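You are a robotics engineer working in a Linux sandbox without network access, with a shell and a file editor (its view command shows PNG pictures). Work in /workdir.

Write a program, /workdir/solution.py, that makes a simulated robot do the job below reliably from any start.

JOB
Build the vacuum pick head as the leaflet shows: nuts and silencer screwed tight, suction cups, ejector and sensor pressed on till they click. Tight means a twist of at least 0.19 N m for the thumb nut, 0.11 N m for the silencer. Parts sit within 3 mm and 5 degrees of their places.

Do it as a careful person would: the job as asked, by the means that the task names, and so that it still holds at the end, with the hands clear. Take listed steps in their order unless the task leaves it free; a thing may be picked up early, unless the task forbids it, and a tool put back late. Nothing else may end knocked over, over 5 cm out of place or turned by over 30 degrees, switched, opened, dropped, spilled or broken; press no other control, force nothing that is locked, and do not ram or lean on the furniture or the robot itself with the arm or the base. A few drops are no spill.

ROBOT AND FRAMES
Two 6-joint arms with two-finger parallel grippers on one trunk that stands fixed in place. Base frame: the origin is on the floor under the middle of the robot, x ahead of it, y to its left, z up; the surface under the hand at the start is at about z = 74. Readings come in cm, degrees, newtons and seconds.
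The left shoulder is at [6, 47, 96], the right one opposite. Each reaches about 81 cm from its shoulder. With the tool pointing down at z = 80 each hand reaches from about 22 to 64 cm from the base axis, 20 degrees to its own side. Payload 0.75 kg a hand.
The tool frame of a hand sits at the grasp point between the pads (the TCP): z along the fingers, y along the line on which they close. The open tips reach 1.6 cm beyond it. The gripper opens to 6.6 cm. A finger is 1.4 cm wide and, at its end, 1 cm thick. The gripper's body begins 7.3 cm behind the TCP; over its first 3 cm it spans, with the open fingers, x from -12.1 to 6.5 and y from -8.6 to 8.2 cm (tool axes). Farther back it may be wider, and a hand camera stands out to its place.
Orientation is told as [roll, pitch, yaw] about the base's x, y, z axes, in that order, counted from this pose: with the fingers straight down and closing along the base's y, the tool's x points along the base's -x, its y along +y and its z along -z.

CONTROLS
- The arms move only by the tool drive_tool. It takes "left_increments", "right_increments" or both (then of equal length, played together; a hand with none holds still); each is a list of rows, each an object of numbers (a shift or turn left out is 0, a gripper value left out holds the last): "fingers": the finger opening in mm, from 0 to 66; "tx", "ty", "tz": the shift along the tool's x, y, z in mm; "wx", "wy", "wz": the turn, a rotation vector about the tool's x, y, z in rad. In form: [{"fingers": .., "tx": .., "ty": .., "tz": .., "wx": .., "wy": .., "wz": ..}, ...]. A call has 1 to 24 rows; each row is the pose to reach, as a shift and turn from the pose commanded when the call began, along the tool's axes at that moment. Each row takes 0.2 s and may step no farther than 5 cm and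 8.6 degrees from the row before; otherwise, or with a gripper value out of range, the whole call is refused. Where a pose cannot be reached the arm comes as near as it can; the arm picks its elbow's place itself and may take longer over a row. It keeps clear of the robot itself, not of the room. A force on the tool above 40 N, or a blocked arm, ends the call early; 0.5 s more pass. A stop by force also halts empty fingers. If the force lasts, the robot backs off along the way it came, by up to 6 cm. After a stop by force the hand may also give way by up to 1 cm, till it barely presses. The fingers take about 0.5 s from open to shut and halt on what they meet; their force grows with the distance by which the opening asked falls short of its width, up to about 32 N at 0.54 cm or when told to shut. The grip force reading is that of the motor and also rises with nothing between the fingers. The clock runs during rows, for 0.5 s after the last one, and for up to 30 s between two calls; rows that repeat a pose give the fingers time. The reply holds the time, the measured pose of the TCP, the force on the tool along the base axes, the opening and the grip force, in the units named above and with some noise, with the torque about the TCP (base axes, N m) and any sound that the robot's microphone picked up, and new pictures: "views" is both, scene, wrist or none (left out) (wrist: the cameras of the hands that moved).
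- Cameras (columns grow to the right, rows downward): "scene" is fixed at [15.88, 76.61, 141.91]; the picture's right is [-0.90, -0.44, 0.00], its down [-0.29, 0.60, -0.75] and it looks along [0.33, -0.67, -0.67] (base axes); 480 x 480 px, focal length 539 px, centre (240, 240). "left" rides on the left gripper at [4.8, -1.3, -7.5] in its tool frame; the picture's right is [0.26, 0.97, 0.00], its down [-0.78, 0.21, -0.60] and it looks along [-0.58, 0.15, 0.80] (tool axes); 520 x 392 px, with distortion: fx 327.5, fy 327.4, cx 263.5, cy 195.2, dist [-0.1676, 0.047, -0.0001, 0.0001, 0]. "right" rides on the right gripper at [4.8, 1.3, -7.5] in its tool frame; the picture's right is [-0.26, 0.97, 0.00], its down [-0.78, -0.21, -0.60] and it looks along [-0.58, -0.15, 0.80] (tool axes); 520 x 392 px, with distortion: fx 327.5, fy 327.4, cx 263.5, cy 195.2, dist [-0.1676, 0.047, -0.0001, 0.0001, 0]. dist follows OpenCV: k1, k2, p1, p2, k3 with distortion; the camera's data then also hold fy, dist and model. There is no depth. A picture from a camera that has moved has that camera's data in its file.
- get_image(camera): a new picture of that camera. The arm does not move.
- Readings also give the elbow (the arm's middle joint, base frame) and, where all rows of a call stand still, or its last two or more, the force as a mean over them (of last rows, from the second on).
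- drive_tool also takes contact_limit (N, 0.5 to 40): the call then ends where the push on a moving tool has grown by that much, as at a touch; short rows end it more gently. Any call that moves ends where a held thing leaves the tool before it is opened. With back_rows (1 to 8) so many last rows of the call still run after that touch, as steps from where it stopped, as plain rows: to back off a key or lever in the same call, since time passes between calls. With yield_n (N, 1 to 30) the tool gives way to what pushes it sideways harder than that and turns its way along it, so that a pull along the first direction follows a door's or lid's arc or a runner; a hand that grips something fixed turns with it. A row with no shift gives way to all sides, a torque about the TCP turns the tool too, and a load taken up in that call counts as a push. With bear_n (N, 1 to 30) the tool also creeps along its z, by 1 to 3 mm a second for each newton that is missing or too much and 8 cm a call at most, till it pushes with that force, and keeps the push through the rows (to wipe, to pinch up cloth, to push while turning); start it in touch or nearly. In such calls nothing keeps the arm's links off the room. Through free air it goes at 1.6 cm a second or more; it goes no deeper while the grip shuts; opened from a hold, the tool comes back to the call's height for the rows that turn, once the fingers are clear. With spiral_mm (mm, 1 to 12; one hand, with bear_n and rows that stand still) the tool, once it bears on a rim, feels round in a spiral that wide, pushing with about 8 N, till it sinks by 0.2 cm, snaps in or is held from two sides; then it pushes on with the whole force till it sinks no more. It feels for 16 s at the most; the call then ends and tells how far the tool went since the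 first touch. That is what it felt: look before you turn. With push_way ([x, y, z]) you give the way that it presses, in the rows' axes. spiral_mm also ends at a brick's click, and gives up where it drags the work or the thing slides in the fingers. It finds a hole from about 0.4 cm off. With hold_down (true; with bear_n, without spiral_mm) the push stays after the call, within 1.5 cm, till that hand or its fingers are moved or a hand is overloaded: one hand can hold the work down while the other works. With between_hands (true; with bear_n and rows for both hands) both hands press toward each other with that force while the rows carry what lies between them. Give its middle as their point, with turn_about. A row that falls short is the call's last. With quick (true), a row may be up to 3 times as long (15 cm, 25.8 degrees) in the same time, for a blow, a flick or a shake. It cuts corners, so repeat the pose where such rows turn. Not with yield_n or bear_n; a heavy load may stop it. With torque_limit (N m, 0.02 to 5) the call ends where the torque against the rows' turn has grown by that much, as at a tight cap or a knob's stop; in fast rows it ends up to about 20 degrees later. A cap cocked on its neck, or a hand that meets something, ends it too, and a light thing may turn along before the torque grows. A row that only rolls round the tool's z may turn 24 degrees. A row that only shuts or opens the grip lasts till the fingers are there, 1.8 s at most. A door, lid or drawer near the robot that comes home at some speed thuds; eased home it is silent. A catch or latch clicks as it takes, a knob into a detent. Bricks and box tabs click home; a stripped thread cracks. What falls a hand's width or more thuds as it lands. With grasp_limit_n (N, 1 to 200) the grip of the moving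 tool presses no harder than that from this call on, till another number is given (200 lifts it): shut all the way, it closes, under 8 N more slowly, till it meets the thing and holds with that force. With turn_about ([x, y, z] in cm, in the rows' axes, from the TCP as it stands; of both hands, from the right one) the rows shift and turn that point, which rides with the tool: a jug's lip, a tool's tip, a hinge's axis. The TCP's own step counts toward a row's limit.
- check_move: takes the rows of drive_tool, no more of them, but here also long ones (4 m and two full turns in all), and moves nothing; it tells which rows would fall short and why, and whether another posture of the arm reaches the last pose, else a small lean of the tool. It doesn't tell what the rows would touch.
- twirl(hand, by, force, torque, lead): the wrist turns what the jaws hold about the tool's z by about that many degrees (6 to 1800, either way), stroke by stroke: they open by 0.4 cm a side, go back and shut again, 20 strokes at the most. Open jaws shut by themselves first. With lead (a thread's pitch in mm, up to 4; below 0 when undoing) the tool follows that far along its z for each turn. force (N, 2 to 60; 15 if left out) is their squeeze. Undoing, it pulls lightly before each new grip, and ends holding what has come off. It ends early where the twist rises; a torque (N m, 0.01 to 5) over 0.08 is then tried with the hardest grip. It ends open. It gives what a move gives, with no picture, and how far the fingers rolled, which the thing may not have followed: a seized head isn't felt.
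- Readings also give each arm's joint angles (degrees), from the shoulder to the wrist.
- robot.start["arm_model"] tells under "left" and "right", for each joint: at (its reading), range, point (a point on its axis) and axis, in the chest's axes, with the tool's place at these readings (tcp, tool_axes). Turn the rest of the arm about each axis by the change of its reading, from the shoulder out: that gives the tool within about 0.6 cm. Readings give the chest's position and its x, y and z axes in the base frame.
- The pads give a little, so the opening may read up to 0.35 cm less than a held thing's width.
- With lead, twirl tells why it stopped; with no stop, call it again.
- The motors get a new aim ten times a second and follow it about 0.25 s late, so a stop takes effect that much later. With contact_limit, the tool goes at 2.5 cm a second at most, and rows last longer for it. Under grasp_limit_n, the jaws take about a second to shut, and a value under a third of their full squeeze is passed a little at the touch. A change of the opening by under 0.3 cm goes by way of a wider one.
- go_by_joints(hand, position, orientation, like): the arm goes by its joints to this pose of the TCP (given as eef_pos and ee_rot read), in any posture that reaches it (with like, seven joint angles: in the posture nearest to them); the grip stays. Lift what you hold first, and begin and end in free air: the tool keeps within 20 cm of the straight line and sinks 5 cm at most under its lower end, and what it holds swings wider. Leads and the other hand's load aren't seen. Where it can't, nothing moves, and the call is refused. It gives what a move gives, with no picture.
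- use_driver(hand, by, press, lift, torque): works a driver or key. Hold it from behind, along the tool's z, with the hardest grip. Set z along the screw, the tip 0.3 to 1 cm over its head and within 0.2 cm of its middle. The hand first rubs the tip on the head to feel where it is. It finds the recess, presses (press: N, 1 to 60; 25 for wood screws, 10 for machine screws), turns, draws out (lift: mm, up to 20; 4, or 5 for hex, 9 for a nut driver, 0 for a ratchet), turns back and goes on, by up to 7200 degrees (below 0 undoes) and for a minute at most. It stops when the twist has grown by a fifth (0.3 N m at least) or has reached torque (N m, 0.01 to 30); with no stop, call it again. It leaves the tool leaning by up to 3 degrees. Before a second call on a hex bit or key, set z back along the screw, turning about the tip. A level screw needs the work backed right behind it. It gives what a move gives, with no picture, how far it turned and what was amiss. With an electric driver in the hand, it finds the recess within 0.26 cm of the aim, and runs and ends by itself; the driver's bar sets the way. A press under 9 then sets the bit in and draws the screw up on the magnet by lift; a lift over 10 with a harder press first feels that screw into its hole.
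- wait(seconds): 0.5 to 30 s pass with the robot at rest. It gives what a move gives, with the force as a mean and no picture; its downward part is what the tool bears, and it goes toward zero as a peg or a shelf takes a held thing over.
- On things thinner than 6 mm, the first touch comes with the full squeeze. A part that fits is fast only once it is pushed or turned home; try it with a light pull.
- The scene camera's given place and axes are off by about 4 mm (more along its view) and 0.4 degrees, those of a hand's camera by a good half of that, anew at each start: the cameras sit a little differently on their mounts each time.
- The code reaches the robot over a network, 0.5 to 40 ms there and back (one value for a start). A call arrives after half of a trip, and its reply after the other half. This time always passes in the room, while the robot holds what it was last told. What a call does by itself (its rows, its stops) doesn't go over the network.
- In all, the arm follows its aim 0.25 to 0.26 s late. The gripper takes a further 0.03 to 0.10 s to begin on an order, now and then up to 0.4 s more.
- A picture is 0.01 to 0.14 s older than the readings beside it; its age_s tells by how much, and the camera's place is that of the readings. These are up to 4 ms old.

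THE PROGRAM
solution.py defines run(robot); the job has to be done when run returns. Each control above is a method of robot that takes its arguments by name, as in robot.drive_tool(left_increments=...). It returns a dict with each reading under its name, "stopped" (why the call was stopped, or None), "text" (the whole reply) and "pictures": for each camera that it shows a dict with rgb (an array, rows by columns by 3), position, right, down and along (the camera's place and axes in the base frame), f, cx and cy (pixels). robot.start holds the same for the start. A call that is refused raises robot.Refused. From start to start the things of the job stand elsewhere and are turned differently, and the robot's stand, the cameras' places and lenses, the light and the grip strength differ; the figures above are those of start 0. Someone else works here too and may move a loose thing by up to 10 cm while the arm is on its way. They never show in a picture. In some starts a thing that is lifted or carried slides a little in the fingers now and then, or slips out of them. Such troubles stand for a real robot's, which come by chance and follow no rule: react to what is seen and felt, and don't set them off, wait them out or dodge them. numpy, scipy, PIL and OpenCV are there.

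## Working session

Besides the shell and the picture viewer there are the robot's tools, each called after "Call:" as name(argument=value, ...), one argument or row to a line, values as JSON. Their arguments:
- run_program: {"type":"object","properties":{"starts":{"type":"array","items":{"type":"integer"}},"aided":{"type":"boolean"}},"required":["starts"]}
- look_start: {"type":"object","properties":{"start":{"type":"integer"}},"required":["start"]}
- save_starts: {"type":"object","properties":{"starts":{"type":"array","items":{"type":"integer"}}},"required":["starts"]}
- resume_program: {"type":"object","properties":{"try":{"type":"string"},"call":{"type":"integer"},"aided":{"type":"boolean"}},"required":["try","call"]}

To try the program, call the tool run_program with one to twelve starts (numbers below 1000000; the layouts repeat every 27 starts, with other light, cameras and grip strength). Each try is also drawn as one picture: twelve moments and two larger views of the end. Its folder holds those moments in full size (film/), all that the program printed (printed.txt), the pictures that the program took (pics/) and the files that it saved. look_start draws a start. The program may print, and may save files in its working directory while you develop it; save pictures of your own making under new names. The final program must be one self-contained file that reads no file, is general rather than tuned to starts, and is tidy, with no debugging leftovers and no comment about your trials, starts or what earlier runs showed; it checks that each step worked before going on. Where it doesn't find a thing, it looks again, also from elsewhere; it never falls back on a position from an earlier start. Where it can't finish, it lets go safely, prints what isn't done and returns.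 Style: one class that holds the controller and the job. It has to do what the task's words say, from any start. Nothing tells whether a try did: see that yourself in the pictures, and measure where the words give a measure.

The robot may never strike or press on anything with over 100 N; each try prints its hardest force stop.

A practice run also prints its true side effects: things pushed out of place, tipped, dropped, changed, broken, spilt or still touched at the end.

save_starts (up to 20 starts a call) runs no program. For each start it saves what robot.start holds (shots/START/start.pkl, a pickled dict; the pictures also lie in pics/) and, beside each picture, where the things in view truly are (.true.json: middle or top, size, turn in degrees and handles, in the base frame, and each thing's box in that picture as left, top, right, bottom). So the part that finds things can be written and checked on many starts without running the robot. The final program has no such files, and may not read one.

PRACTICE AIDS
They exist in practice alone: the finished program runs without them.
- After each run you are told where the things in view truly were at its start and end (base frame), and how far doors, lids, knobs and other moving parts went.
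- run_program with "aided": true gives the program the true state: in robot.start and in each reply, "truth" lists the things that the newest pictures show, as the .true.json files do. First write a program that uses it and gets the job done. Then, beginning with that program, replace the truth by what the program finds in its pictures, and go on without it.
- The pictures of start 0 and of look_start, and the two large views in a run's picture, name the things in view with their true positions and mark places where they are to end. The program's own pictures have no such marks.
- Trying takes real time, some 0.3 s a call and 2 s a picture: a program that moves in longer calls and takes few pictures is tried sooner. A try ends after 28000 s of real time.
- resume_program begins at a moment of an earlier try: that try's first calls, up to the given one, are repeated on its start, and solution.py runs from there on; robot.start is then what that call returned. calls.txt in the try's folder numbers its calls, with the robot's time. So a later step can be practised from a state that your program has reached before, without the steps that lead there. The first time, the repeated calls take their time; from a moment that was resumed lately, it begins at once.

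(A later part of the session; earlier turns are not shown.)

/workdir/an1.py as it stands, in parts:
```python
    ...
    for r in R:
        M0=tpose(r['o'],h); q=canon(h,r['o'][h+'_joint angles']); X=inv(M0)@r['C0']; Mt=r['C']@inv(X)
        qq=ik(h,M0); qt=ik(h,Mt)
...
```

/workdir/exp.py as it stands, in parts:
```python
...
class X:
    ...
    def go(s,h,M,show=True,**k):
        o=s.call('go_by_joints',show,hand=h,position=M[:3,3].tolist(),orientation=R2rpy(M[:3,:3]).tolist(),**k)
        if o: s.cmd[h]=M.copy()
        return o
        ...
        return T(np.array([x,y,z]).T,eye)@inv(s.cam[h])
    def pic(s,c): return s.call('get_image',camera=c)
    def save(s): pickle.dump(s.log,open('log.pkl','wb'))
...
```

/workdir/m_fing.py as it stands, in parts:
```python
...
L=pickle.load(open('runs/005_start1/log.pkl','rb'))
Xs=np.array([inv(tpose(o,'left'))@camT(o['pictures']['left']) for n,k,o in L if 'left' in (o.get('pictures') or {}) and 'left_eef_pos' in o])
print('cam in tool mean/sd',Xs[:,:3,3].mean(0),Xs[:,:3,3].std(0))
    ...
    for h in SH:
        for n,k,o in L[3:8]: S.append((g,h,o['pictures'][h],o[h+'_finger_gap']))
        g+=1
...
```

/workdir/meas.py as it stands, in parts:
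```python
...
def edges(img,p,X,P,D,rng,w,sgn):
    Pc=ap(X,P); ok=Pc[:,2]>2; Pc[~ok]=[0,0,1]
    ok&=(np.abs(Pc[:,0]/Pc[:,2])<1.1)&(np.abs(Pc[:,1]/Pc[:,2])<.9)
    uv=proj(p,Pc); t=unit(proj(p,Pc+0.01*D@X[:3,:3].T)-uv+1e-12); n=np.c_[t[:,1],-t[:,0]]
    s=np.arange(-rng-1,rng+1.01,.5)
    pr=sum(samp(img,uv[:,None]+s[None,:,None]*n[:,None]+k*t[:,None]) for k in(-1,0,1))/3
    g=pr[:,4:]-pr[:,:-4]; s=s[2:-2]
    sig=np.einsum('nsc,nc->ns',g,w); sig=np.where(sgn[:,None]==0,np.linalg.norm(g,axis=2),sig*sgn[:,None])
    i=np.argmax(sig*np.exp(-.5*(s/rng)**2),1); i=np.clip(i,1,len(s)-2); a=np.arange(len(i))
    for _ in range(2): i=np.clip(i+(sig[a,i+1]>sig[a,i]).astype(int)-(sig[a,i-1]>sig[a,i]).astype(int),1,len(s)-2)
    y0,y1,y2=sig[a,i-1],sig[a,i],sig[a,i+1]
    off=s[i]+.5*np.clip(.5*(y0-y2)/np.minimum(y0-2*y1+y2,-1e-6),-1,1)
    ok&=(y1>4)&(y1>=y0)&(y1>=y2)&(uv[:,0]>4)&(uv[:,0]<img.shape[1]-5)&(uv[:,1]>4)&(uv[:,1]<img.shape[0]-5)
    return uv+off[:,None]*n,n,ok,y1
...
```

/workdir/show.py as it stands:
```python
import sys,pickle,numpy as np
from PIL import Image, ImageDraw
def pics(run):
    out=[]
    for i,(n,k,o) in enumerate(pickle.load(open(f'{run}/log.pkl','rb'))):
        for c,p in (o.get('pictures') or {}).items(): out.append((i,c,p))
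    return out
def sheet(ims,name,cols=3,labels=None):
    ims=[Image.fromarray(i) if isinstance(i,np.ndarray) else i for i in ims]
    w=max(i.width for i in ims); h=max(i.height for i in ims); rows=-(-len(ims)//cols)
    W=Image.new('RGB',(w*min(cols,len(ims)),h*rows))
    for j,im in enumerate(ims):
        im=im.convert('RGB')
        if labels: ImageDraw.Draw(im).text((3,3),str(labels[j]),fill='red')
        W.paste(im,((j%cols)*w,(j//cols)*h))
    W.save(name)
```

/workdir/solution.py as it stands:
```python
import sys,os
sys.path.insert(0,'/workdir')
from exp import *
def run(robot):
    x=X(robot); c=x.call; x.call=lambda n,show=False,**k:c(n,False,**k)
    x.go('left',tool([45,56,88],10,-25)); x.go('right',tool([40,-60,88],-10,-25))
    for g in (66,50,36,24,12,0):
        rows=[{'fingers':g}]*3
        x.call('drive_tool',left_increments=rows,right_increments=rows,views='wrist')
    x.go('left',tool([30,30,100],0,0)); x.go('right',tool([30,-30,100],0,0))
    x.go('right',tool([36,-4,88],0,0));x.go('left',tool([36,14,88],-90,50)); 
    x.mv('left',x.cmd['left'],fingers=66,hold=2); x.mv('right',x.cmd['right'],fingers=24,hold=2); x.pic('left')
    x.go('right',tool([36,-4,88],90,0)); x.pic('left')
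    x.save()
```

View /workdir/tmp/a.png

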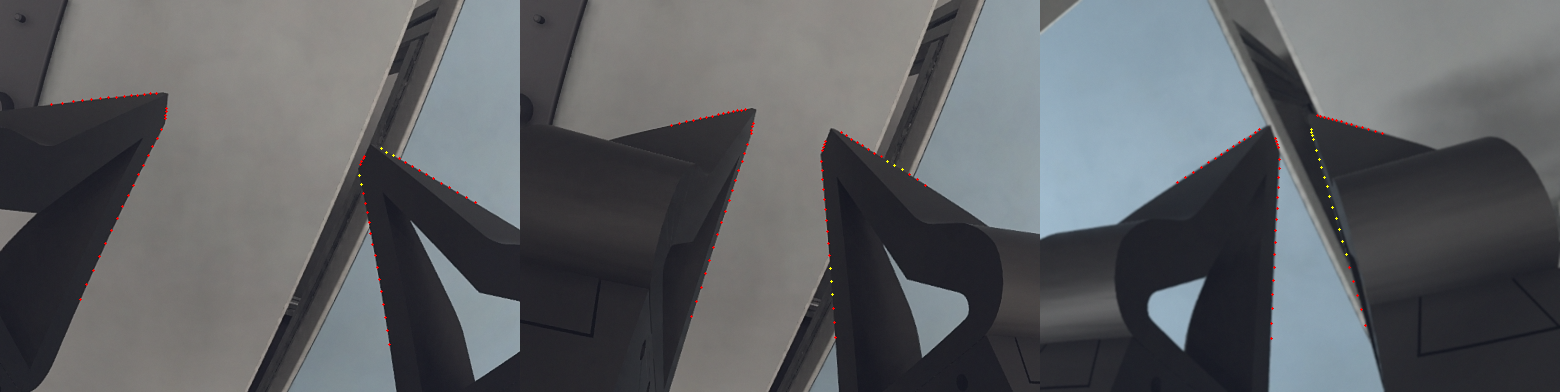

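```bash
cd /workdir; mkdir -p src; cat > src/a_base.py <<'E'
"""Builds the vacuum pick head with two soft arms, guided by their wrist cameras.

Lengths are in cm and angles in radians. Poses are 4 x 4 matrices in the base frame; small
motions are 6-vectors (turn, shift).
"""
from dataclasses import dataclass, field
from functools import lru_cache

import cv2
import numpy as np
from scipy.spatial.transform import Rotation

DEG = np.pi / 180
HANDS = ("left", "right")
SIDE = {"left": 1, "right": -1}
TABLE = 74.0
UP = np.array([0.0, 0.0, 1.0])
TOOL_DOWN = np.diag([-1.0, 1.0, -1.0, 1.0])


# ---------------------------------------------------------------------------- rigid motions

def shift(x=0.0, y=0.0, z=0.0):
    pose = np.eye(4)
    pose[:3, 3] = x, y, z
    return pose


def turn(x=0.0, y=0.0, z=0.0):
    """The pose that turns by the rotation vector (x, y, z)."""
    pose = np.eye(4)
    pose[:3, :3] = cv2.Rodrigues(np.array([x, y, z], float))[0]
    return pose


def motion(vector):
    pose = turn(*vector[:3])
    pose[:3, 3] = vector[3:]
    return pose


def vector_of(pose):
    return np.r_[Rotation.from_matrix(pose[:3, :3]).as_rotvec(), pose[:3, 3]]


def inverse(pose):
    result = np.eye(4)
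    result[:3, :3] = pose[:3, :3].T
    result[:3, 3] = -pose[:3, :3].T @ pose[:3, 3]
    return result


def carry(pose, points):
    return np.asarray(points, float) @ pose[:3, :3].T + pose[:3, 3]


def adjoint(pose):
    """Maps a small motion in the axes of the pose to the same motion in its parent's axes."""
    result = np.zeros((6, 6))
    result[:3, :3] = result[3:, 3:] = pose[:3, :3]
    result[3:, :3] = np.cross(pose[:3, 3], pose[:3, :3].T).T
    return result


def norm(vectors):
    return np.linalg.norm(vectors, axis=-1)


def unit(vectors):
    vectors = np.asarray(vectors, float)
    return vectors / np.maximum(norm(vectors), 1e-12)[..., None]


def wrap(angle):
    return (angle + np.pi) % (2 * np.pi) - np.pi


def bearing(vector):
    return np.arctan2(vector[1], vector[0])


def angle_between(a, b):
    return np.arccos(np.clip(np.dot(unit(a), unit(b)), -1, 1))


def swing(a, b):
    """The least turn that takes the direction a to the direction b."""
    return turn(*unit(np.cross(a, b)) * angle_between(a, b))


def flat_pose(x, y, yaw, z=TABLE):
    return shift(x, y, z) @ turn(z=yaw)


def firmness(turns, shifts):
    """The information matrix of a pose known to these standard deviations."""
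    return np.diag(1 / np.r_[np.broadcast_to(turns, 3), np.broadcast_to(shifts, 3)] ** 2)


# ---------------------------------------------------------------------------- arm kinematics

UPPER_ARM, FOREARM, HAND_LENGTH, ELBOW_BEND = 30.59, 30.0, 19.98, 11.31 * DEG
FLANGE = turn(y=-np.pi / 2) @ TOOL_DOWN
JOINT_LOW = np.array([-130, -60, 8, -125, 14, -165]) * DEG
JOINT_HIGH = np.array([130, 68.5, 150, 125, 122, 165]) * DEG


def arm_chain(shoulder, joints):
    """The tool's pose, and each joint's small motion per radian as a column, in base axes."""
    base = shift(*shoulder) @ turn(z=joints[0])
    elbow = base @ turn(y=joints[1] + ELBOW_BEND) @ shift(z=UPPER_ARM)
    wrist = elbow @ turn(y=joints[2] - ELBOW_BEND - np.pi / 2) @ shift(FOREARM) @ turn(joints[3])
    hand = wrist @ turn(y=joints[4]) @ turn(joints[5])
    links = ((base, 2), (base, 1), (elbow, 1), (wrist, 0), (wrist, 1), (hand, 0))
    axes = np.array([link[:3, column] for link, column in links])
    points = np.array([link[:3, 3] for link, _ in links])
    return hand @ shift(HAND_LENGTH) @ FLANGE, np.c_[axes, np.cross(points, axes)].T


def arm_joints(shoulder, tools):
    """The joints, elbow up and wrist bent down, for one or many tool poses; NaN out of reach."""
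    x, y, z = np.moveaxis(tools[..., :3, 3] - HAND_LENGTH * tools[..., :3, 2] - shoulder, -1, 0)
    azimuth, radius = np.arctan2(y, x), np.hypot(x, y)
    span = np.hypot(radius, z)
    cosine = (UPPER_ARM ** 2 + span ** 2 - FOREARM ** 2) / (2 * UPPER_ARM * span)
    upper = np.arctan2(z, radius) + np.arccos(np.where(cosine < 1, cosine, np.nan))
    lower = np.arctan2(z - UPPER_ARM * np.sin(upper), radius - UPPER_ARM * np.cos(upper))
    ahead = np.stack([np.cos(azimuth) * np.cos(lower), np.sin(azimuth) * np.cos(lower),
                      np.sin(lower)], -1)
    across = np.stack([-np.sin(azimuth), np.cos(azimuth), 0 * azimuth], -1)
    hand = np.stack([ahead, across, np.cross(ahead, across)], -2) @ tools[..., :3, :3]
    hand = hand @ FLANGE[:3, :3].T
    return np.stack([azimuth, np.pi / 2 - upper - ELBOW_BEND, upper + ELBOW_BEND - lower,
                     np.arctan2(hand[..., 1, 0], -hand[..., 2, 0]),
                     np.arccos(np.clip(hand[..., 0, 0], -1, 1)),
                     np.arctan2(hand[..., 0, 1], hand[..., 0, 2])], -1)


def joint_lead(joints, rising):
    """How far a joint's command must lead it, against friction and sag, to keep it moving."""
    radius = UPPER_ARM * np.sin(joints[1] + ELBOW_BEND) + FOREARM * np.sin(joints[1] + joints[2])
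    return DEG * np.where(rising, [0.14, -0.2, 0.1, 0.15, 0.2, 0.2],
                          [-0.14, -1.0 - 0.032 * radius, -0.6, -0.15, -0.4, -0.2])

E
cat > src/b_vision.py <<'E'

# ---------------------------------------------------------------------------- pictures

BRIGHTER = np.array([0.58, 0.58, 0.58])
BLUER = np.array([-0.8, 0.0, 0.6])
ANY_STEP = np.zeros(3)


@dataclass
class Shot:
    """A picture with the table's grey scaled to 1, and the state of the arm that took it."""
    rgb: np.ndarray
    lens: tuple
    camera: np.ndarray
    hidden: np.ndarray
    hand: str = None
    joints: np.ndarray = None
    reading: np.ndarray = None
    gap: float = 0.0


@dataclass
class Fit:
    """A model's pose in a camera's axes, what the edges tell of it, and how many of them match."""
    pose: np.ndarray
    information: np.ndarray
    share: float = 0.0
    count: int = 0


def project(lens, points):
    """Pixels of points given in the camera's axes; far off the picture for those out of view."""
    fx, fy, cx, cy, k1, k2 = lens
    plane = points[..., :2] / np.maximum(points[..., 2:], 0.2)
    square = np.minimum((plane ** 2).sum(-1, keepdims=True), 2.0)
    return plane * (1 + k1 * square + k2 * square ** 2) * (fx, fy) + (cx, cy)


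def sight_lines(lens, pixels):
    fx, fy, cx, cy, k1, k2 = lens
    plane = bent = (np.asarray(pixels, float) - (cx, cy)) / (fx, fy)
    for _ in range(10):
        square = (plane ** 2).sum(-1, keepdims=True)
        plane = bent / (1 + k1 * square + k2 * square ** 2)
    return np.concatenate([plane, np.ones_like(plane[..., :1])], -1)


def pixels_of(shot, points):
    return project(shot.lens, carry(inverse(shot.camera), points))


def on_level(shot, pixels, z):
    """Where the lines of sight through these pixels meet the level z."""
    lines = sight_lines(shot.lens, pixels) @ shot.camera[:3, :3].T
    eye = shot.camera[:3, 3]
    return eye + lines * (z - eye[2]) / np.minimum(lines[..., 2:], -1e-3)


def sample(image, pixels, outside=0.0):
    """The image's values at an (n, m, 2) array of pixels."""
    return cv2.remap(image, pixels.astype(np.float32), None, cv2.INTER_LINEAR,
                     borderMode=cv2.BORDER_CONSTANT, borderValue=(outside,) * 3)


def paint_hull(mask, pixels, value=1):
    corners = np.clip(pixels * 8, -2e4, 2e4).astype(np.int32)
    cv2.fillConvexPoly(mask, cv2.convexHull(corners), value, shift=3)


def grown(mask, pixels):
    return cv2.dilate(mask, np.ones((2 * pixels + 1,) * 2, np.uint8))


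def top_view(shot, low, high, z, step):
    """The picture redrawn as a map of the level z, indexed [x, y], and where it is known."""
    x, y = np.meshgrid(np.arange(low[0], high[0], step), np.arange(low[1], high[1], step),
                       indexing="ij")
    pixels = pixels_of(shot, np.stack([x, y, np.full_like(x, z)], -1))
    return sample(shot.rgb, pixels), sample(shot.hidden, pixels, 1) == 0


def blueness(rgb):
    return (rgb[..., 2] - rgb[..., 0]) / (rgb.sum(-1) + 0.3)


def trace_edges(shot, hidden, seen, tangents, steps, reach):
    """Looks for the picture's edge across each model edge, within reach pixels.

    Going to the left of its tangent, as seen by the camera, an edge must show the given step in
    colour. Returns the pixels found, the normals, which were in view and which were found.
    """
    pixels = project(shot.lens, seen)
    along = unit(project(shot.lens, seen + 0.01 * tangents) - pixels)
    normals = np.c_[along[:, 1], -along[:, 0]]
    pitch = max(0.5, reach / 12)
    offsets = np.arange(-round(reach / pitch) - 3, round(reach / pitch) + 4) * pitch
    track = pixels[:, None] + offsets[:, None] * normals[:, None]
    colours = sum(sample(shot.rgb, track + side * along[:, None]) for side in (-1, 0, 1)) / 3
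    covered = sample(hidden, track, 1) > 0
    change = colours[:, 4:] - colours[:, :-4]
    strength = norm(change)
    wrong = np.einsum("nsc,nc->ns", change, steps) < 0.15 * strength * norm(steps)[:, None]
    middle = strength[:, 1:-1]
    peak = (middle >= strength[:, :-2]) & (middle > strength[:, 2:]) & (middle > 0.035)
    peak &= ~(wrong[:, 1:-1] | covered[:, 1:-5] | covered[:, 5:-1])
    merit = peak * np.sqrt(middle) * np.exp(-0.7 * (offsets[3:-3] / reach) ** 2)
    best, rows = merit.argmax(1), np.arange(len(seen))
    before, at, after = (strength[rows, best + i] for i in range(3))
    fine = 0.5 * (before - after) / np.minimum(before - 2 * at + after, -1e-9)
    found = pixels + (offsets[best + 3] + pitch * fine)[:, None] * normals
    centre = len(offsets) // 2
    in_view = ~covered[:, centre - 2:centre + 3].any(1) & (seen[:, 2] > 1)
    return found, normals, in_view, in_view & peak[rows, best]


def fit_model(shot, edges_of, guess, prior, reaches, hidden=None, anchor=None):
    """Moves a model, posed in the camera's axes, till its edges lie on those of the picture.

    edges_of(eye) gives the points, tangents and colour steps of the edges seen from a place in
    the model's axes; prior is the information that ties the pose to the anchor.
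    """
    hidden = shot.hidden if hidden is None else hidden
    anchor = guess if anchor is None else anchor
    fit = Fit(guess, np.zeros((6, 6)))
    for reach in reaches:
        points, tangents, steps = edges_of(inverse(fit.pose)[:3, 3])
        if len(points) < 8:
            return Fit(guess, np.zeros((6, 6)))
        found, normals, in_view, good = trace_edges(
            shot, hidden, carry(fit.pose, points), tangents @ fit.pose[:3, :3].T, steps, reach)
        if good.sum() < 8:
            return Fit(guess, np.zeros((6, 6)))
        points, found, normals = points[good], found[good], normals[good]
        scale = max(0.4, reach / 4)
        for _ in range(4):
            seen = carry(fit.pose, points)
            pixels = project(shot.lens, seen)
            misses = ((found - pixels) * normals).sum(1)
            nudged = project(shot.lens, seen + 1e-3 * fit.pose[:3, :3].T[:, None])
            slopes = ((nudged - pixels) * normals).sum(2).T / 1e-3
            slopes = np.c_[np.cross(points, slopes), slopes]
            weights = 1 / (scale ** 2 + misses ** 2)
            fit.information = slopes.T @ (slopes * weights[:, None])
            pull = slopes.T @ (weights * misses) - prior @ vector_of(inverse(anchor) @ fit.pose)
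            fit.pose = fit.pose @ motion(np.linalg.solve(fit.information + prior, pull))
        fit.count = int((np.abs(misses) < 0.8).sum())
        fit.share = fit.count / in_view.sum()
    return fit


# ---------------------------------------------------------------------------- edge models

def line_edge(start, end, step, spacing=0.5):
    start, end = np.asarray(start, float), np.asarray(end, float)
    count = max(2, int(norm(end - start) / spacing))
    points = start + (end - start) * (np.arange(count)[:, None] + 1) / (count + 1)
    return points, np.tile(unit(end - start), (count, 1)), np.tile(step, (count, 1))


def circle_edge(centre, radius, step, count=20):
    """A level circle; step is the change of colour into it, seen from above."""
    angles = np.arange(count) * 2 * np.pi / count
    spokes = np.c_[np.cos(angles), np.sin(angles), np.zeros(count)]
    return np.add(centre, radius * spokes), np.cross(UP, spokes), np.tile(step, (count, 1))


def rectangle_edges(low, high, z, step, spacing=0.5):
    corners = [(low[0], low[1], z), (high[0], low[1], z), (high[0], high[1], z),
               (low[0], high[1], z)]
    return [line_edge(corners[i - 1], corners[i], step, spacing) for i in range(4)]


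def joined(edges):
    return tuple(np.concatenate(column) for column in zip(*edges))


def behind_box(eye, points, box):
    """Which points the box hides from the eye."""
    rays = eye - points + 1e-9
    a, b = (np.add(box[0], 0.04) - points) / rays, (np.add(box[1], -0.04) - points) / rays
    leave = np.maximum(a, b).min(1)
    return (np.minimum(a, b).max(1) < leave) & (leave > 0)


def box_corners(box):
    return np.array([(x, y, z) for x in (box[0][0], box[1][0]) for y in (box[0][1], box[1][1])
                     for z in (box[0][2], box[1][2])])


# ---------------------------------------------------------------------------- the gripper

FINGER_OUTLINE = (((1.539, 1.779, -2.0), (0.812, 0.213, 1.627)),
                  ((0.526, -0.007, 1.627), (-0.158, -0.013, 1.62)),
                  ((-0.158, -0.013, 1.62), (-2.206, 0.559, -4.0)))
FINGER_BLADE = np.array([(0.82, 0, 1.63), (0.82, 0.21, 1.63), (-0.16, 0, 1.63),
                         (-0.16, 0.2, 1.63), (1.95, 2.65, -4.0), (2.2, 0.2, -4.3),
                         (-3.2, 0.8, -6.7), (-3.2, 2.6, -6.7), (1.0, 2.6, -6.7)])
FINGER_KNUCKLE = np.array([(1.65 + 1.15 * np.cos(a), y, -4.9 + 1.15 * np.sin(a))
                           for a in np.arange(12) * np.pi / 6 for y in (0.45, 2.7)]
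                          + [(x, y, -7.0) for x in (0.0, 2.2) for y in (0.6, 2.7)])


def on_finger(points, gap, side):
    return np.add(points, (0, gap / 2, 0)) * (1, side, 1)


def finger_edges(gap):
    return joined([line_edge(*on_finger(ends, gap, side)[::side], BRIGHTER * FINGER_SIGN, 0.2)
                   for side in (1, -1) for ends in FINGER_OUTLINE])

FINGER_SIGN = -1
def finger_mask(lens, shape, mount, gap, margin):
    mask = np.zeros(shape, np.uint8)
    for side in (1, -1):
        for piece in (FINGER_BLADE, FINGER_KNUCKLE):
            corners = carry(inverse(mount), on_finger(piece, gap, side))
            between = np.linspace(corners[:, None], corners[None], 5).reshape(-1, 3)
            paint_hull(mask, project(lens, between))
    return grown(mask, margin)


# ---------------------------------------------------------------------------- the body

PLATE = ((-14.5, -5.65, 0.0), (14.5, 5.65, 0.6))
BAR = ((-14.0, -4.6, 0.6), (14.0, -1.0, 2.6))
BLOCK = ((-7.5, 1.6, 0.6), (7.5, 5.0, 2.45))
BAR_Y, BLOCK_Y, WASHER_TOP, STUD_TOP = -2.8, 3.3, 2.93, 4.8
PORT_XS, STUD_XS = (-7.5, -2.5, 2.5, 7.5), (-12.4, 12.4)
EJECTOR_X, SENSOR_X = -5.5, 5.5


@lru_cache
def body_edge_sets():
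    """The edges along the top and the foot of bar and block, and those of the holes."""
    tops = (rectangle_edges(*BAR, BAR[1][2], BLUER)
            + rectangle_edges(*BLOCK, BLOCK[1][2], -BRIGHTER))
    feet = (rectangle_edges(*BAR, BAR[0][2], BLUER)
            + rectangle_edges(*BLOCK, BLOCK[0][2], -BRIGHTER))
    holes = [circle_edge((x, BAR_Y, BAR[1][2]), 0.63, -BRIGHTER) for x in PORT_XS]
    holes += [circle_edge((x, BAR_Y, WASHER_TOP), 0.8, ANY_STEP) for x in STUD_XS]
    holes += [circle_edge((x, BLOCK_Y, BLOCK[1][2]), radius, -BRIGHTER)
              for x, radius in ((EJECTOR_X, 0.65), (0.0, 0.515))]
    return joined(tops), joined(feet), joined(holes)


def body_edges(eye, details=True):
    """The body's outline as seen from the eye; with details also its inner edges and holes."""
    tops, feet, holes = body_edge_sets()
    facing = (np.cross(tops[1], UP) * (eye - tops[0])).sum(1) > 0
    sets = [[column[~facing] for column in tops], [column[facing] for column in feet]]
    if details:
        sets += [holes, (tops[0][facing], tops[1][facing], 0 * tops[2][facing])]
    points, tangents, steps = joined(sets)
    seen = ~behind_box(eye, points, BAR) & ~behind_box(eye, points, BLOCK)
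    return points[seen], tangents[seen], steps[seen]


def search_body(shot, centre, radius, yaws):
    """The flat pose near centre that best explains the blue and the black, and its merit."""
    step, half = 0.4, 16.0
    low = np.asarray(centre[:2]) - radius - half
    rgb, known = top_view(shot, low, low + 2 * (radius + half), TABLE + 2.3, step)
    blue = blueness(rgb) > 0.15
    dark = ~blue & (rgb.mean(2) < 0.62)
    maps = np.dstack([(2.0 * blue - 1) * known, (2.0 * dark - 1) * known]).astype(np.float32)
    grid = np.stack(np.meshgrid(*[np.arange(-half, half + step / 2, step)] * 2, indexing="ij"), -1)
    best = (-np.inf, None)
    for yaw in yaws:
        x, y = np.moveaxis(grid @ turn(z=yaw)[:2, :2], -1, 0)
        bar = np.maximum(np.abs(x) - BAR[1][0], np.abs(y - BAR_Y) - 1.8)
        block = (np.abs(x) < BLOCK[1][0]) & (np.abs(y - BLOCK_Y) < 1.7)
        pattern = np.dstack([(bar < 0) - 0.3 * ((bar > 0.8) & (bar < 2.0)), 0.4 * block])
        merits = cv2.matchTemplate(maps, pattern.astype(np.float32), cv2.TM_CCORR) * step ** 2
        i, j = np.unravel_index(merits.argmax(), merits.shape)
        if merits[i, j] > best[0]:
            best = merits[i, j], flat_pose(*(low + half + step * np.array([i, j])), yaw)
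    return best[1], best[0] / 145

E
cat > src/d_ctrl.py <<'E'

# ---------------------------------------------------------------------------- controller and job

class Unfinished(Exception):
    """The job cannot go on."""


class Setback(Exception):
    """One attempt at a step has failed; the step may be tried again."""


class PickHeadBuilder:
    """Calibrates both arms on the body, finds the parts and mounts them in the leaflet's order."""

    def __init__(self, robot):
        self.robot = robot
        self.state = dict(robot.start)
        self.random = np.random.default_rng(0)
        self.shoulder = {hand: np.add(robot.start["chest position"],
                                      robot.start["arm_model"][hand]["point"][1])
                         for hand in HANDS}
        self.aim = {hand: self.reading(hand) for hand in HANDS}
        self.stated_mount = {
            hand: inverse(self.reading(hand)) @ self.stated_camera(robot.start["pictures"][hand])
            for hand in HANDS}
        self.mount = dict(self.stated_mount)
        self.offsets = {hand: np.zeros(6) for hand in HANDS}
        self.grey = {name: self.table_grey(picture["rgb"])
                     for name, picture in robot.start["pictures"].items()}
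        self.body = None
        self.init_job()

    # ------------------------------------------------------------------------ readings

    def call(self, control, **arguments):
        reply = getattr(self.robot, control)(**arguments)
        self.state.update(reply)
        for hand in HANDS:
            if "commanded pose is now the measured one" in (reply["stopped"] or ""):
                self.aim[hand] = self.reading(hand)
        return reply

    def reading(self, hand):
        """The tool's pose as the motors tell it."""
        pose = shift(*self.state[hand + "_eef_pos"])
        pose[:3, :3] = Rotation.from_euler("xyz", self.state[hand + "_ee_rot"], True).as_matrix()
        return pose @ TOOL_DOWN

    def joints(self, hand):
        angles = np.delete(self.state[hand + "_joint angles"], 2) * DEG
        angles[[0, 3, 5]] *= -SIDE[hand]
        return angles

    def gap(self, hand):
        return self.state[hand + "_finger_gap"]

    def corrected(self, hand, joints, reading):
        """The true pose of the tool for this reading."""
        true, read = (arm_chain(self.shoulder[hand], joints + extra)[0]
                      for extra in (self.offsets[hand], 0))
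        return true @ inverse(read) @ reading

    def tool(self, hand):
        return self.corrected(hand, self.joints(hand), self.reading(hand))

    def joints_for(self, hand, tools):
        """What the joints read when the tool truly has this pose, or these poses."""
        return arm_joints(self.shoulder[hand], tools) - self.offsets[hand]

    def reaches(self, hand, tools):
        joints = self.joints_for(hand, tools)
        return ((joints > JOINT_LOW) & (joints < JOINT_HIGH)).all(-1)

    # ------------------------------------------------------------------------ pictures

    @staticmethod
    def stated_camera(picture):
        pose = shift(*picture["position"])
        axes = np.array([picture[axis] for axis in ("right", "down", "along")]).T
        pose[:3, :3] = Rotation.from_matrix(axes).as_matrix()
        return pose

    @staticmethod
    def table_grey(rgb):
        """The commonest colour among a picture's brighter pixels."""
        colours = rgb[::4, ::4].reshape(-1, 3).astype(float)
        colours = colours[colours.mean(1) > 0.55 * np.percentile(colours.mean(1), 90)]
        grey = np.median(colours, 0)
        for width in (40, 25, 15, 15):
            weights = np.exp(-(norm(colours - grey) / width) ** 2) + 1e-12
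            grey = weights @ colours / weights.sum()
        return grey

    def shot_from(self, name, picture):
        rgb = (picture["rgb"] / self.grey[name]).astype(np.float32)
        lens = (picture["f"], picture.get("fy", picture["f"]), picture["cx"], picture["cy"],
                *picture.get("dist", (0, 0))[:2])
        if name not in HANDS:
            return Shot(rgb, lens, self.stated_camera(picture), np.zeros(rgb.shape[:2], np.uint8))
        hidden = finger_mask(lens, rgb.shape[:2], self.mount[name], self.gap(name), 2)
        return Shot(rgb, lens, self.tool(name) @ self.mount[name], hidden, name,
                    self.joints(name), self.reading(name), self.gap(name))

    def look(self, name):
        return self.shot_from(name, self.call("get_image", camera=name)["pictures"][name])

    # ------------------------------------------------------------------------ motion

    def drive(self, hand, aims, fingers=None, **options):
        """Commands these poses, one a row; returns the reply of the last call."""
        while True:
            rows = []
            for aim in aims[:20]:
                step = vector_of(inverse(self.aim[hand]) @ aim) * (1, 1, 1, 10, 10, 10)
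                rows.append(dict(zip(("wx", "wy", "wz", "tx", "ty", "tz"), map(float, step))))
                if fingers is not None:
                    rows[-1]["fingers"] = float(np.clip(10 * fingers, 0, 66))
            before, self.aim[hand], aims = self.aim[hand], aims[:20][-1], aims[20:]
            try:
                reply = self.call("drive_tool", **{hand + "_increments": rows}, **options)
            except self.robot.Refused as refusal:
                self.aim[hand] = before
                raise Setback(f"a move was refused: {refusal}") from refusal
            if reply["stopped"] or not aims:
                return reply

    def follow(self, hand, path, pace=4.0, rest=1, **options):
        """Leads the joints along a path of readings, at pace cm a row, allowing for friction."""
        shoulder = self.shoulder[hand]
        place, aim = self.joints(hand), arm_joints(shoulder, self.aim[hand])
        stations = [aim]
        for goal in path:
            moving = np.abs(goal - place) > 0.15 * DEG
            aim = goal + np.where(moving, joint_lead(goal, goal > place), aim - place)
            place = goal
            stations.append(aim)
        return self.drive(hand, self.rows_along(hand, stations, pace, rest), **options)

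    def rows_along(self, hand, stations, pace, rest):
        """Poses along a path of joint commands, no farther apart than a row may step."""
        dense = np.concatenate([np.linspace(a, b, 2 + int(np.abs(b - a).max() / (1.0 * DEG)))[1:]
                                for a, b in zip(stations, stations[1:])])
        poses = [self.aim[hand]] + [arm_chain(self.shoulder[hand], joints)[0] for joints in dense]
        rows = [poses[0]]
        for pose, following in zip(poses[1:], poses[2:]):
            step = inverse(rows[-1]) @ following
            if norm(step[:3, 3]) > pace or np.trace(step) < 2 + 2 * np.cos(8.3 * DEG):
                rows.append(pose)
        return rows[1:] + [poses[-1]] * (1 + rest)

    def slide(self, hand, tool, pace=2.0, **options):
        """Moves the tool straight to a nearby pose."""
        start = self.tool(hand)
        whole = vector_of(inverse(start) @ tool)
        count = 1 + int(max(norm(whole[3:]) / 1.5, norm(whole[:3]) / (6 * DEG)))
        path = self.joints_for(hand, np.array([start @ motion(whole * (i + 1) / count)
                                               for i in range(count)]))
        if np.isnan(path).any():
            raise Setback("a pose is out of reach")
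        return self.follow(hand, path, pace, **options)

    def settle(self, hand, tool, across=0.04, upright=0.1, tilt=0.7 * DEG, tries=8):
        """Trims the joints' commands till the tool truly rests at the pose."""
        shoulder = self.shoulder[hand]
        goal = self.joints_for(hand, tool)
        if np.isnan(goal).any():
            raise Setback("a pose is out of reach")
        for attempt in range(tries + 1):
            now = self.tool(hand)
            miss = tool[:3, 3] - now[:3, 3]
            if (norm(miss[:2]) < across and abs(miss[2]) < upright
                    and norm(vector_of(inverse(now) @ tool)[:3]) < tilt):
                return True
            if attempt == tries:
                return False
            place = self.joints_for(hand, now)
            lead = arm_joints(shoulder, self.aim[hand]) - place
            change = goal - place
            small = np.abs(change) < DEG * np.array([0.02, 0.04, 0.04, 0.06, 0.06, 0.15])
            needed = joint_lead(place, change > 0)
            lead = np.where(small | ((lead - needed) * change > 0), lead, needed)
            command = place + lead + np.where(small, 0, change)
            stations = [arm_joints(shoulder, self.aim[hand]), command]
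            if self.drive(hand, self.rows_along(hand, stations, 2.0, 1))["stopped"]:
                return False

    def stance(self, hand, tool):
        """A tool pose as azimuth, radius and height about the shoulder, lean and spin."""
        offset = tool[:3, 3] - self.shoulder[hand]
        azimuth = bearing(offset)
        local = turn(z=-azimuth) @ tool
        lean = swing(-UP, local[:3, 2])
        spin = bearing((TOOL_DOWN @ lean.T @ local)[:3, 0])
        return np.r_[azimuth, norm(offset[:2]), tool[2, 3], vector_of(lean)[:2], spin]

    def tool_at(self, hand, stance):
        azimuth, radius, z, lean_x, lean_y, spin = stance
        return (flat_pose(*self.shoulder[hand][:2], azimuth, z) @ shift(radius)
                @ turn(lean_x, lean_y) @ TOOL_DOWN @ turn(z=spin))

    def travel(self, hand, tool, **options):
        """Moves the tool to a pose, rising on the way as far as is needed to clear everything."""
        start, end = self.stance(hand, self.tool(hand)), self.stance(hand, tool)
        for floor in TABLE + np.array([0.0, 10, 13, 16, 20, 25]):
            corners = [start, start.copy(), end.copy(), end]
            corners[1][2], corners[2][2] = max(start[2], floor), max(end[2], floor)
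            stances = np.concatenate([
                np.linspace(a, b, 2 + int(np.abs((b - a) * (25, .5, .5, 10, 10, 10)).max()))[1:]
                for a, b in zip(corners, corners[1:]) if np.any(a != b)] or [[end]])
            tools = np.array([self.tool_at(hand, stance) for stance in stances])
            if self.way_is_clear(hand, tools):
                break
        path = self.joints_for(hand, tools)
        path = path[~np.isnan(path).any(1)]
        reply = self.follow(hand, path, **options)
        if reply["stopped"]:
            raise Setback("the arm was stopped on its way: " + reply["stopped"])
        return reply

    def park(self, hand):
        """Takes a hand out of the other one's way, over its own side of the table."""
        rest = self.tool_at(hand, (0.0, 24.0, TABLE + 26, 0.0, 0.0, 0.0))
        if norm(self.tool(hand)[:3, 3] - rest[:3, 3]) > 3:
            self.travel(hand, rest)

    # ------------------------------------------------------------------------ calibration

    def calibration_slopes(self, hand, joints, body):
        """How the body's pose, as seen, changes with joint offsets, camera mount and body."""
        tool, screws = arm_chain(self.shoulder[hand], joints + self.offsets[hand])
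        slopes = np.zeros((6, 27))
        first = 12 * HANDS.index(hand)
        slopes[:, first:first + 6] = -adjoint(inverse(body)) @ screws
        slopes[:, first + 6:first + 12] = -adjoint(inverse(body) @ tool @ self.mount[hand])
        slopes[2:5, 24:] = np.eye(3)
        return slopes

    def solve_calibration(self, views, finger_fits):
        """Fits joint offsets, camera mounts and the body's place to all views of the body.

        Returns the covariance of the result and each view's misfit.
        """
        joint_prior = np.diag(1 / (np.array([1.5, 1.0, 1.5, 3.0, 3.0, 3.0]) * DEG) ** 2)
        mount_prior = firmness(0.25 * DEG, (0.15, 0.15, 0.35))
        for _ in range(8):
            information, pull, misfits = np.zeros((27, 27)), np.zeros(27), []
            information[24:, 24:] = np.diag([10, 0.05, 0.05])
            for first, hand in zip((0, 12), HANDS):
                arm, mount = slice(first, first + 6), slice(first + 6, first + 12)
                information[arm, arm] += joint_prior
                pull[arm] -= joint_prior @ self.offsets[hand]
                ties = [(self.stated_mount[hand], mount_prior)] + finger_fits[hand]
                for target, weight in ties:
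                    information[mount, mount] += weight
                    pull[mount] += weight @ vector_of(inverse(self.mount[hand]) @ target)
            for shot, fit, weight in views:
                camera = self.corrected(shot.hand, shot.joints, shot.reading) @ self.mount[shot.hand]
                miss = vector_of(inverse(self.body) @ camera @ fit.pose)
                slopes = self.calibration_slopes(shot.hand, shot.joints, self.body)
                misfits.append(np.sqrt(miss @ weight @ miss / 6))
                weight = weight / (1 + (misfits[-1] / 3) ** 2)
                information += slopes.T @ weight @ slopes
                pull += slopes.T @ weight @ miss
            change = np.linalg.solve(information, pull)
            for first, hand in zip((0, 12), HANDS):
                self.offsets[hand] = self.offsets[hand] + change[first:first + 6]
                self.mount[hand] = self.mount[hand] @ motion(change[first + 6:first + 12])
            self.body = self.body @ motion(np.r_[0, 0, change[24:], 0])
        return np.linalg.inv(information), np.array(misfits)

    def fit_fingers(self, shot):
        """The camera's mount as the outline of the fingers shows it, and its information."""
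        fit = fit_model(shot, lambda eye: finger_edges(shot.gap), inverse(self.mount[shot.hand]),
                        firmness(0.3 * DEG, 0.4), (14, 8, 4, 2, 2), np.zeros_like(shot.hidden))
        if fit.share < 0.6:
            return []
        mount = inverse(fit.pose)
        spread = np.linalg.inv(fit.information + firmness(5 * DEG, 5.0))
        spread += np.linalg.inv(firmness(0.5 * DEG, 0.04))
        to_camera = adjoint(fit.pose)
        return [(mount, np.linalg.inv(to_camera @ spread @ to_camera.T))]

    def body_views(self, hand):
        """Tool poses in free air from which the camera has the body ahead of the fingertips."""
        centre, views = carry(self.body, (0, 0, 2)), []
        towards = bearing(centre - self.shoulder[hand])
        for _ in range(500):
            azimuth = towards + self.random.uniform(-50, 50) * DEG
            eye = carry(flat_pose(*self.shoulder[hand][:2], azimuth),
                        (self.random.uniform(18, 58), 0, self.random.uniform(19, 34)))
            ahead = unit(centre - eye)
            right = unit(np.cross(UP, ahead))
            camera = shift(*eye)
            camera[:3, :3] = np.c_[right, np.cross(ahead, right), ahead]
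            camera = camera @ turn(z=self.random.uniform(-100, 100) * DEG) @ turn(-17 * DEG)
            if 21 < norm(centre - eye) < 44 and ahead[2] < -0.5:
                views.append(camera @ inverse(self.mount[hand]))
        views = np.array(views).reshape(-1, 4, 4)
        joints = self.joints_for(hand, views)
        easy = ((np.abs(joints[:, 3]) < 75 * DEG) & (np.abs(joints[:, 5]) < 130 * DEG)
                & (joints[:, 4] > 25 * DEG) & (joints[:, 2] > 25 * DEG))
        return views[easy & self.reaches(hand, views) & self.in_free_air(views)]

    @staticmethod
    def in_free_air(tools):
        """Which tool poses keep the gripper above all that may stand on or behind the table."""
        corners = np.einsum("nij,kj->nki", tools, [(0, 0, 1.6, 1), (6.5, 0, -7.3, 1),
                                                   (-12, 0, -8, 1), (0, 8.5, -7.3, 1),
                                                   (0, -8.5, -7.3, 1)])
        heights = corners[..., 2] - TABLE
        return ((heights > 11) & (corners[..., 0] < 52 + 0.6 * heights)).all(1)

    def find_body(self, shots):
        """A first, rough place of the body from pictures of the whole table."""
        found = [search_body(shot, (45, 0), 30, np.arange(0, 360, 6) * DEG) for shot in shots]
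        body, merit = max(found, key=lambda pair: pair[1])
        return body if merit > 0.45 else None

    def measure_body(self, shot, spread):
        """The body's pose in this picture, whose camera is known only to the given spread."""
        yaw = bearing(self.body[:3, 0])
        rough, merit = search_body(shot, self.body[:3, 3], 12, yaw + np.arange(-12, 13, 3) * DEG)
        if merit < 0.4:
            return None
        guess = inverse(shot.camera) @ rough
        prior = np.linalg.inv(spread + np.linalg.inv(firmness(1 * DEG, 1.0)))
        fit = fit_model(shot, lambda eye: body_edges(eye, False), guess, prior, (16, 10, 6, 4))
        fit = fit_model(shot, body_edges, fit.pose, firmness(10 * DEG, 5.0), (5, 3, 2, 2))
        return fit if fit.share > 0.6 and fit.count > 100 else None

    def calibrate(self):
        """Learns how far the joints' readings and the cameras' stated places are off."""
        views, finger_fits = [], {hand: [] for hand in HANDS}
        covariance, misfits = self.solve_calibration(views, finger_fits)
        for hand in sorted(HANDS, key=lambda name: -SIDE[name] * self.body[1, 3]):
            self.park(self.other(hand))
            candidates, good = list(self.body_views(hand)), 0
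            for _ in range(min(16, len(candidates))):
                slopes = [self.calibration_slopes(hand, self.joints_for(hand, view), self.body)
                          for view in candidates]
                spreads = [slope @ covariance @ slope.T for slope in slopes]
                gains = [np.linalg.slogdet(np.eye(6) + firmness(0.15 * DEG, 0.06) @ spread)[1]
                         - 0.04 * norm(view[:3, 3] - self.body[:3, 3])
                         for view, spread in zip(candidates, spreads)]
                choice = int(np.argmax(gains))
                self.travel(hand, candidates.pop(choice), fingers=6.6 if good < 5 else 4.0)
                shot = self.look(hand)
                finger_fits[hand] += self.fit_fingers(shot)
                fit = self.measure_body(shot, spreads[choice])
                if fit is not None:
                    to_body = adjoint(inverse(fit.pose))
                    spread = to_body @ np.linalg.inv(firmness(0.06 * DEG, 0.03)) @ to_body.T
                    spread += 2 * np.linalg.inv(fit.information + firmness(10 * DEG, 5.0))
                    views.append((shot, fit, np.linalg.inv(spread)))
                    good += 1
                covariance, misfits = self.solve_calibration(views, finger_fits)
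                if good == 7:
                    break
        self.dbg = views, finger_fits, misfits, covariance
        return all(sum(misfit < 3 for (shot, *_), misfit in zip(views, misfits)
                       if shot.hand == hand) >= 5 for hand in HANDS)

    @staticmethod
    def other(hand):
        return HANDS[1 - HANDS.index(hand)]

E
cat > src/z_dev.py <<'E'


# ============================================================================ development only
import pickle as _pk, time as _time, os as _os, traceback as _tb
cv2.setNumThreads(1)
_LOG = []
_TXT = open("notes.txt", "w")
np.set_printoptions(linewidth=200, suppress=True, precision=2)
def note(*a):
    print(f"[{len(_LOG)-1}]", *a, file=_TXT, flush=True)
class _Recorder:
    def __init__(s, robot):
        s._r = robot; s.start = robot.start; s.Refused = robot.Refused; s.keep("start", {}, robot.start); s.truth = robot.start.get("truth")
    def keep(s, n, k, o):
        o = dict(o); 
        if o.get("truth") is not None: s.truth = o["truth"]
        if o.get("pictures"):
            o["pictures"] = {c: {**p, "rgb": cv2.imencode(".png", p["rgb"], [cv2.IMWRITE_PNG_COMPRESSION, 1])[1]} for c, p in o["pictures"].items()}
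        _LOG.append(None)
        with open("log.pk", "ab") as f: _pk.dump((n, k, o), f)
    def __getattr__(s, n):
        def f(**k):
            o = getattr(s._r, n)(**k); s.keep(n, k, o)
            if o.get("stopped"): note("STOP", n, o["stopped"][:150])
            return o
        return f
def dump(name, x): _pk.dump(x, open(name + ".pkl", "wb"))
_run = run
def run(robot):
    t = _time.time(); c = _time.process_time()
    try: _run(_Recorder(robot))
    except Exception:
        note(_tb.format_exc()); print(_tb.format_exc()[-500:])
    note("real %.0f s, cpu %.0f s" % (_time.time() - t, _time.process_time() - c))
E
cat > src/x_cal.py <<'E'
    def init_job(self): pass
    def way_is_clear(self, hand, tools): return tools[:, 2, 3].min() > 84

def run(robot):
    b = PickHeadBuilder(robot)
    shots = [b.shot_from(n, p) for n, p in robot.start["pictures"].items()]
    for h in HANDS: b.park(h)
    shots.append(b.look("scene"))
    b.body = b.find_body(shots); note("body", b.body[:2, 3], bearing(b.body[:3, 0]) / DEG, b.grey)
    ok = b.calibrate(); views, ff, mis, cov = b.dbg
    note("ok", ok, "body", b.body[:2, 3], bearing(b.body[:3, 0]) / DEG, [t for t in robot.start["truth"] if "body" in t["name"]])
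    note("mis", mis, [(f.count, round(f.share, 2)) for s, f, w in views])
    sd = np.sqrt(np.diag(cov))
    for i, h in enumerate(HANDS):
        v = vector_of(inverse(b.stated_mount[h]) @ b.mount[h]); note(h, len(ff[h]), b.offsets[h] / DEG, v[:3] / DEG, v[3:], "sd", sd[12*i:12*i+9] / DEG, sd[12*i+9:12*i+12])
    dump("cal", (b.offsets, b.mount, b.body, b.grey))
    for h in HANDS:
        b.park(b.other(h)); s = SIDE[h]
        for x, y, z, yaw, tilt in ((22,48,104,0,-10),(22,28,104,0,-10),(22,8,104,0,-10),(40,6,99,-15,10),(48,20,99,0,10),(50,44,99,0,10)):
            b.travel(h, shift(x, s*y, z) @ turn(z=s*yaw*DEG) @ turn(y=-tilt*DEG) @ TOOL_DOWN, fingers=6.6); b.look(h)
        for k in range(5):
            t = b.tool_at(h, (-s*b.random.uniform(0, 60)*DEG, b.random.uniform(35, 56), 90, 0, 0, b.random.uniform(-1, 1)))
            b.travel(h, t); t = shift(z=-4) @ t; b.slide(h, t)
            for d in ((0, 0, 0), (.1, 0, 0), (0, -.1, 0), (0, 0, -.5)):
                t = shift(*d) @ t; n0 = len(_LOG); e0 = t[:3, 3] - b.tool(h)[:3, 3]; r = b.settle(h, t); note("settle", h, e0, r, len(_LOG) - n0, t[:3, 3] - b.tool(h)[:3, 3])
E
cat > build.sh <<'E'
#!/bin/bash
# build.sh parts...   -> solution.py
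cd /workdir; out=solution.py; : > $out; for p in "$@"; do cat src/$p.py >> $out; done; python3 -m py_compile $out && wc -l $out
E
chmod +x build.sh; ./build.sh a_base b_vision d_ctrl x_cal z_dev
cat > off.py <<'E'
"""offline helpers: replay of logged runs"""
import os; os.environ['OMP_NUM_THREADS']='1'; os.environ['OPENBLAS_NUM_THREADS']='1'
import pickle, glob, sys, time, json
import numpy as np, cv2
from PIL import Image, ImageDraw
from show import sheet
np.set_printoptions(linewidth=200,suppress=True,precision=2)
def source(*parts): return ''.join(open(f'/workdir/src/{p}.py').read() for p in parts)
def load(run,pictures=True):
    out=[]
    with open(f'{run}/log.pk','rb') as f:
        while True:
            try: out.append(pickle.load(f))
            except (EOFError,pickle.UnpicklingError): break
    return out
def dec(p): return {**p,'rgb':cv2.imdecode(p['rgb'],1)} if p['rgb'].ndim<3 else p
class Fake:
    class Refused(Exception): pass
    def __init__(s,start): s.start={**start,'pictures':{c:dec(p) for c,p in start['pictures'].items()}}
def view(shot,k=1,g=125): return cv2.resize(np.clip(shot.rgb*g,0,255).astype(np.uint8),None,fx=k,fy=k,interpolation=cv2.INTER_CUBIC)
def dots(im,uv,k=1,col=(255,0,0),r=0):
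    for q in np.reshape(uv,(-1,2)):
        if np.all(np.abs(q)<3000): cv2.circle(im,tuple(np.round((q+.5)*k-.5).astype(int).tolist()),r,col,-1)
    return im
E
cat > t1.py <<'E'
from off import *
exec(source('a_base','b_vision','d_ctrl','x_cal'))
import show
L=pickle.load(open('runs/006_start0/log.pkl','rb')); b=PickHeadBuilder(Fake(L[0][2])); ims=[]
q=b.joints('left'); print(vector_of(inverse(arm_chain(b.shoulder['left'],q)[0])@b.reading('left')), (b.joints_for('left',b.reading('left'))-q)/DEG, vector_of(inverse(b.tool_at('left',b.stance('left',b.reading('left'))))@b.reading('left')))
for i,h in((3,'left'),(6,'left'),(7,'right')):
    b.state.update(L[i][2]); s=b.shot_from(h,L[i][2]['pictures'][h])
    for FINGER_SIGN in(1,-1): r=b.fit_fingers(s); print(FINGER_SIGN,[vector_of(inverse(b.mount[h])@m) for m,w in r])
    im=view(s); im[(grown(s.hidden,1)-s.hidden)>0]=(255,0,0); ims.append(im)
sheet(ims,'tmp/a.png')
for st in range(27):
    S=pickle.load(open(f'shots/{st}/start.pkl','rb')); b=PickHeadBuilder(Fake(S)); t=[t for t in json.load(open(f'shots/{st}/pics/000_scene.true.json'))['things'] if 'body' in t['name']][0]
    t0=time.time(); o=[]
    for n,p in S['pictures'].items():
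        B,m=search_body(b.shot_from(n,p),(45,0),30,np.arange(0,360,6)*DEG); o.append(f"{m:.2f}({norm(B[:2,3]-t['centre'][:2]):.0f},{wrap(bearing(B[:3,0])-t['yaw']*DEG)/DEG:.0f})")
    print(st,*o,end=' | ' if st%3<2 else '\n')
print(time.time()-t0)
E
python3 t1.py
```

```text
847 solution.py
[ 0.   -0.    0.    0.05  0.04 -0.04] [-0.04 -0.19  0.2   0.06 -0.09 -0.04] [-0.  0.  0.  0.  0.  0.]
1 []
-1 [array([-0.01,  0.  ,  0.  , -0.14,  0.19, -0.17])]
1 []
-1 [array([-0.  ,  0.  ,  0.  , -0.13,  0.2 , -0.16])]
1 []
-1 [array([-0.  ,  0.  ,  0.  ,  0.11, -0.01,  0.35])]
0 0.93(0,-1) 0.49(2,5) 0.63(2,-1) | 1 0.29(2,2) 0.27(6,-4) 0.36(5,2) | 2 0.73(1,-3) 0.48(1,-3) 0.15(2,-3)
3 0.84(3,2) 0.63(0,2) 0.27(1,-4) | 4 0.82(1,0) 0.61(2,0) 0.19(3,-6) | 5 0.60(0,0) 0.10(30,-72) 0.33(8,0)
6 0.77(0,2) 0.31(3,-4) 0.57(1,-4) | 7 0.73(0,4) 0.36(1,-2) 0.36(7,4) | 8 0.90(3,2) 0.54(0,-4) 0.60(3,-4)
9 0.79(1,3) 0.29(2,3) 0.14(6,-171) | 10 0.79(2,1) 0.26(2,-5) 0.61(1,7) | 11 -0.26(1,1) 0.65(2,1) 0.32(1,1)
12 0.79(2,-2) 0.25(2,-2) 0.29(13,-2) | 13 0.52(2,1) 0.16(23,-11) 0.45(1,-5) | 14 0.84(1,0) 0.51(2,0) 0.53(1,0)
15 0.12(1,2) 0.28(4,-4) 0.38(2,2) | 16 0.38(1,0) 0.63(2,-6) 0.57(1,0) | 17 0.92(2,0) 0.46(1,0) 0.67(1,6)
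18 0.90(1,-3) 0.70(2,-3) 0.36(3,3) | 19 0.76(3,3) 0.62(1,-3) 0.62(2,3) | 20 0.72(0,1) 0.43(1,7) 0.28(0,1)
21 0.87(3,1) 0.11(19,-5) 0.41(1,1) | 22 0.77(2,3) 0.35(2,-3) 0.43(2,3) | 23 0.59(3,-1) 0.25(3,-1) 0.72(2,-7)
24 0.18(43,63) 0.32(1,3) 0.54(2,3) | 25 0.87(5,-4) 0.33(2,-4) 0.47(4,-4) | 26 0.76(1,2) 0.08(35,170) 0.33(3,2)
0.9799132347106934
```

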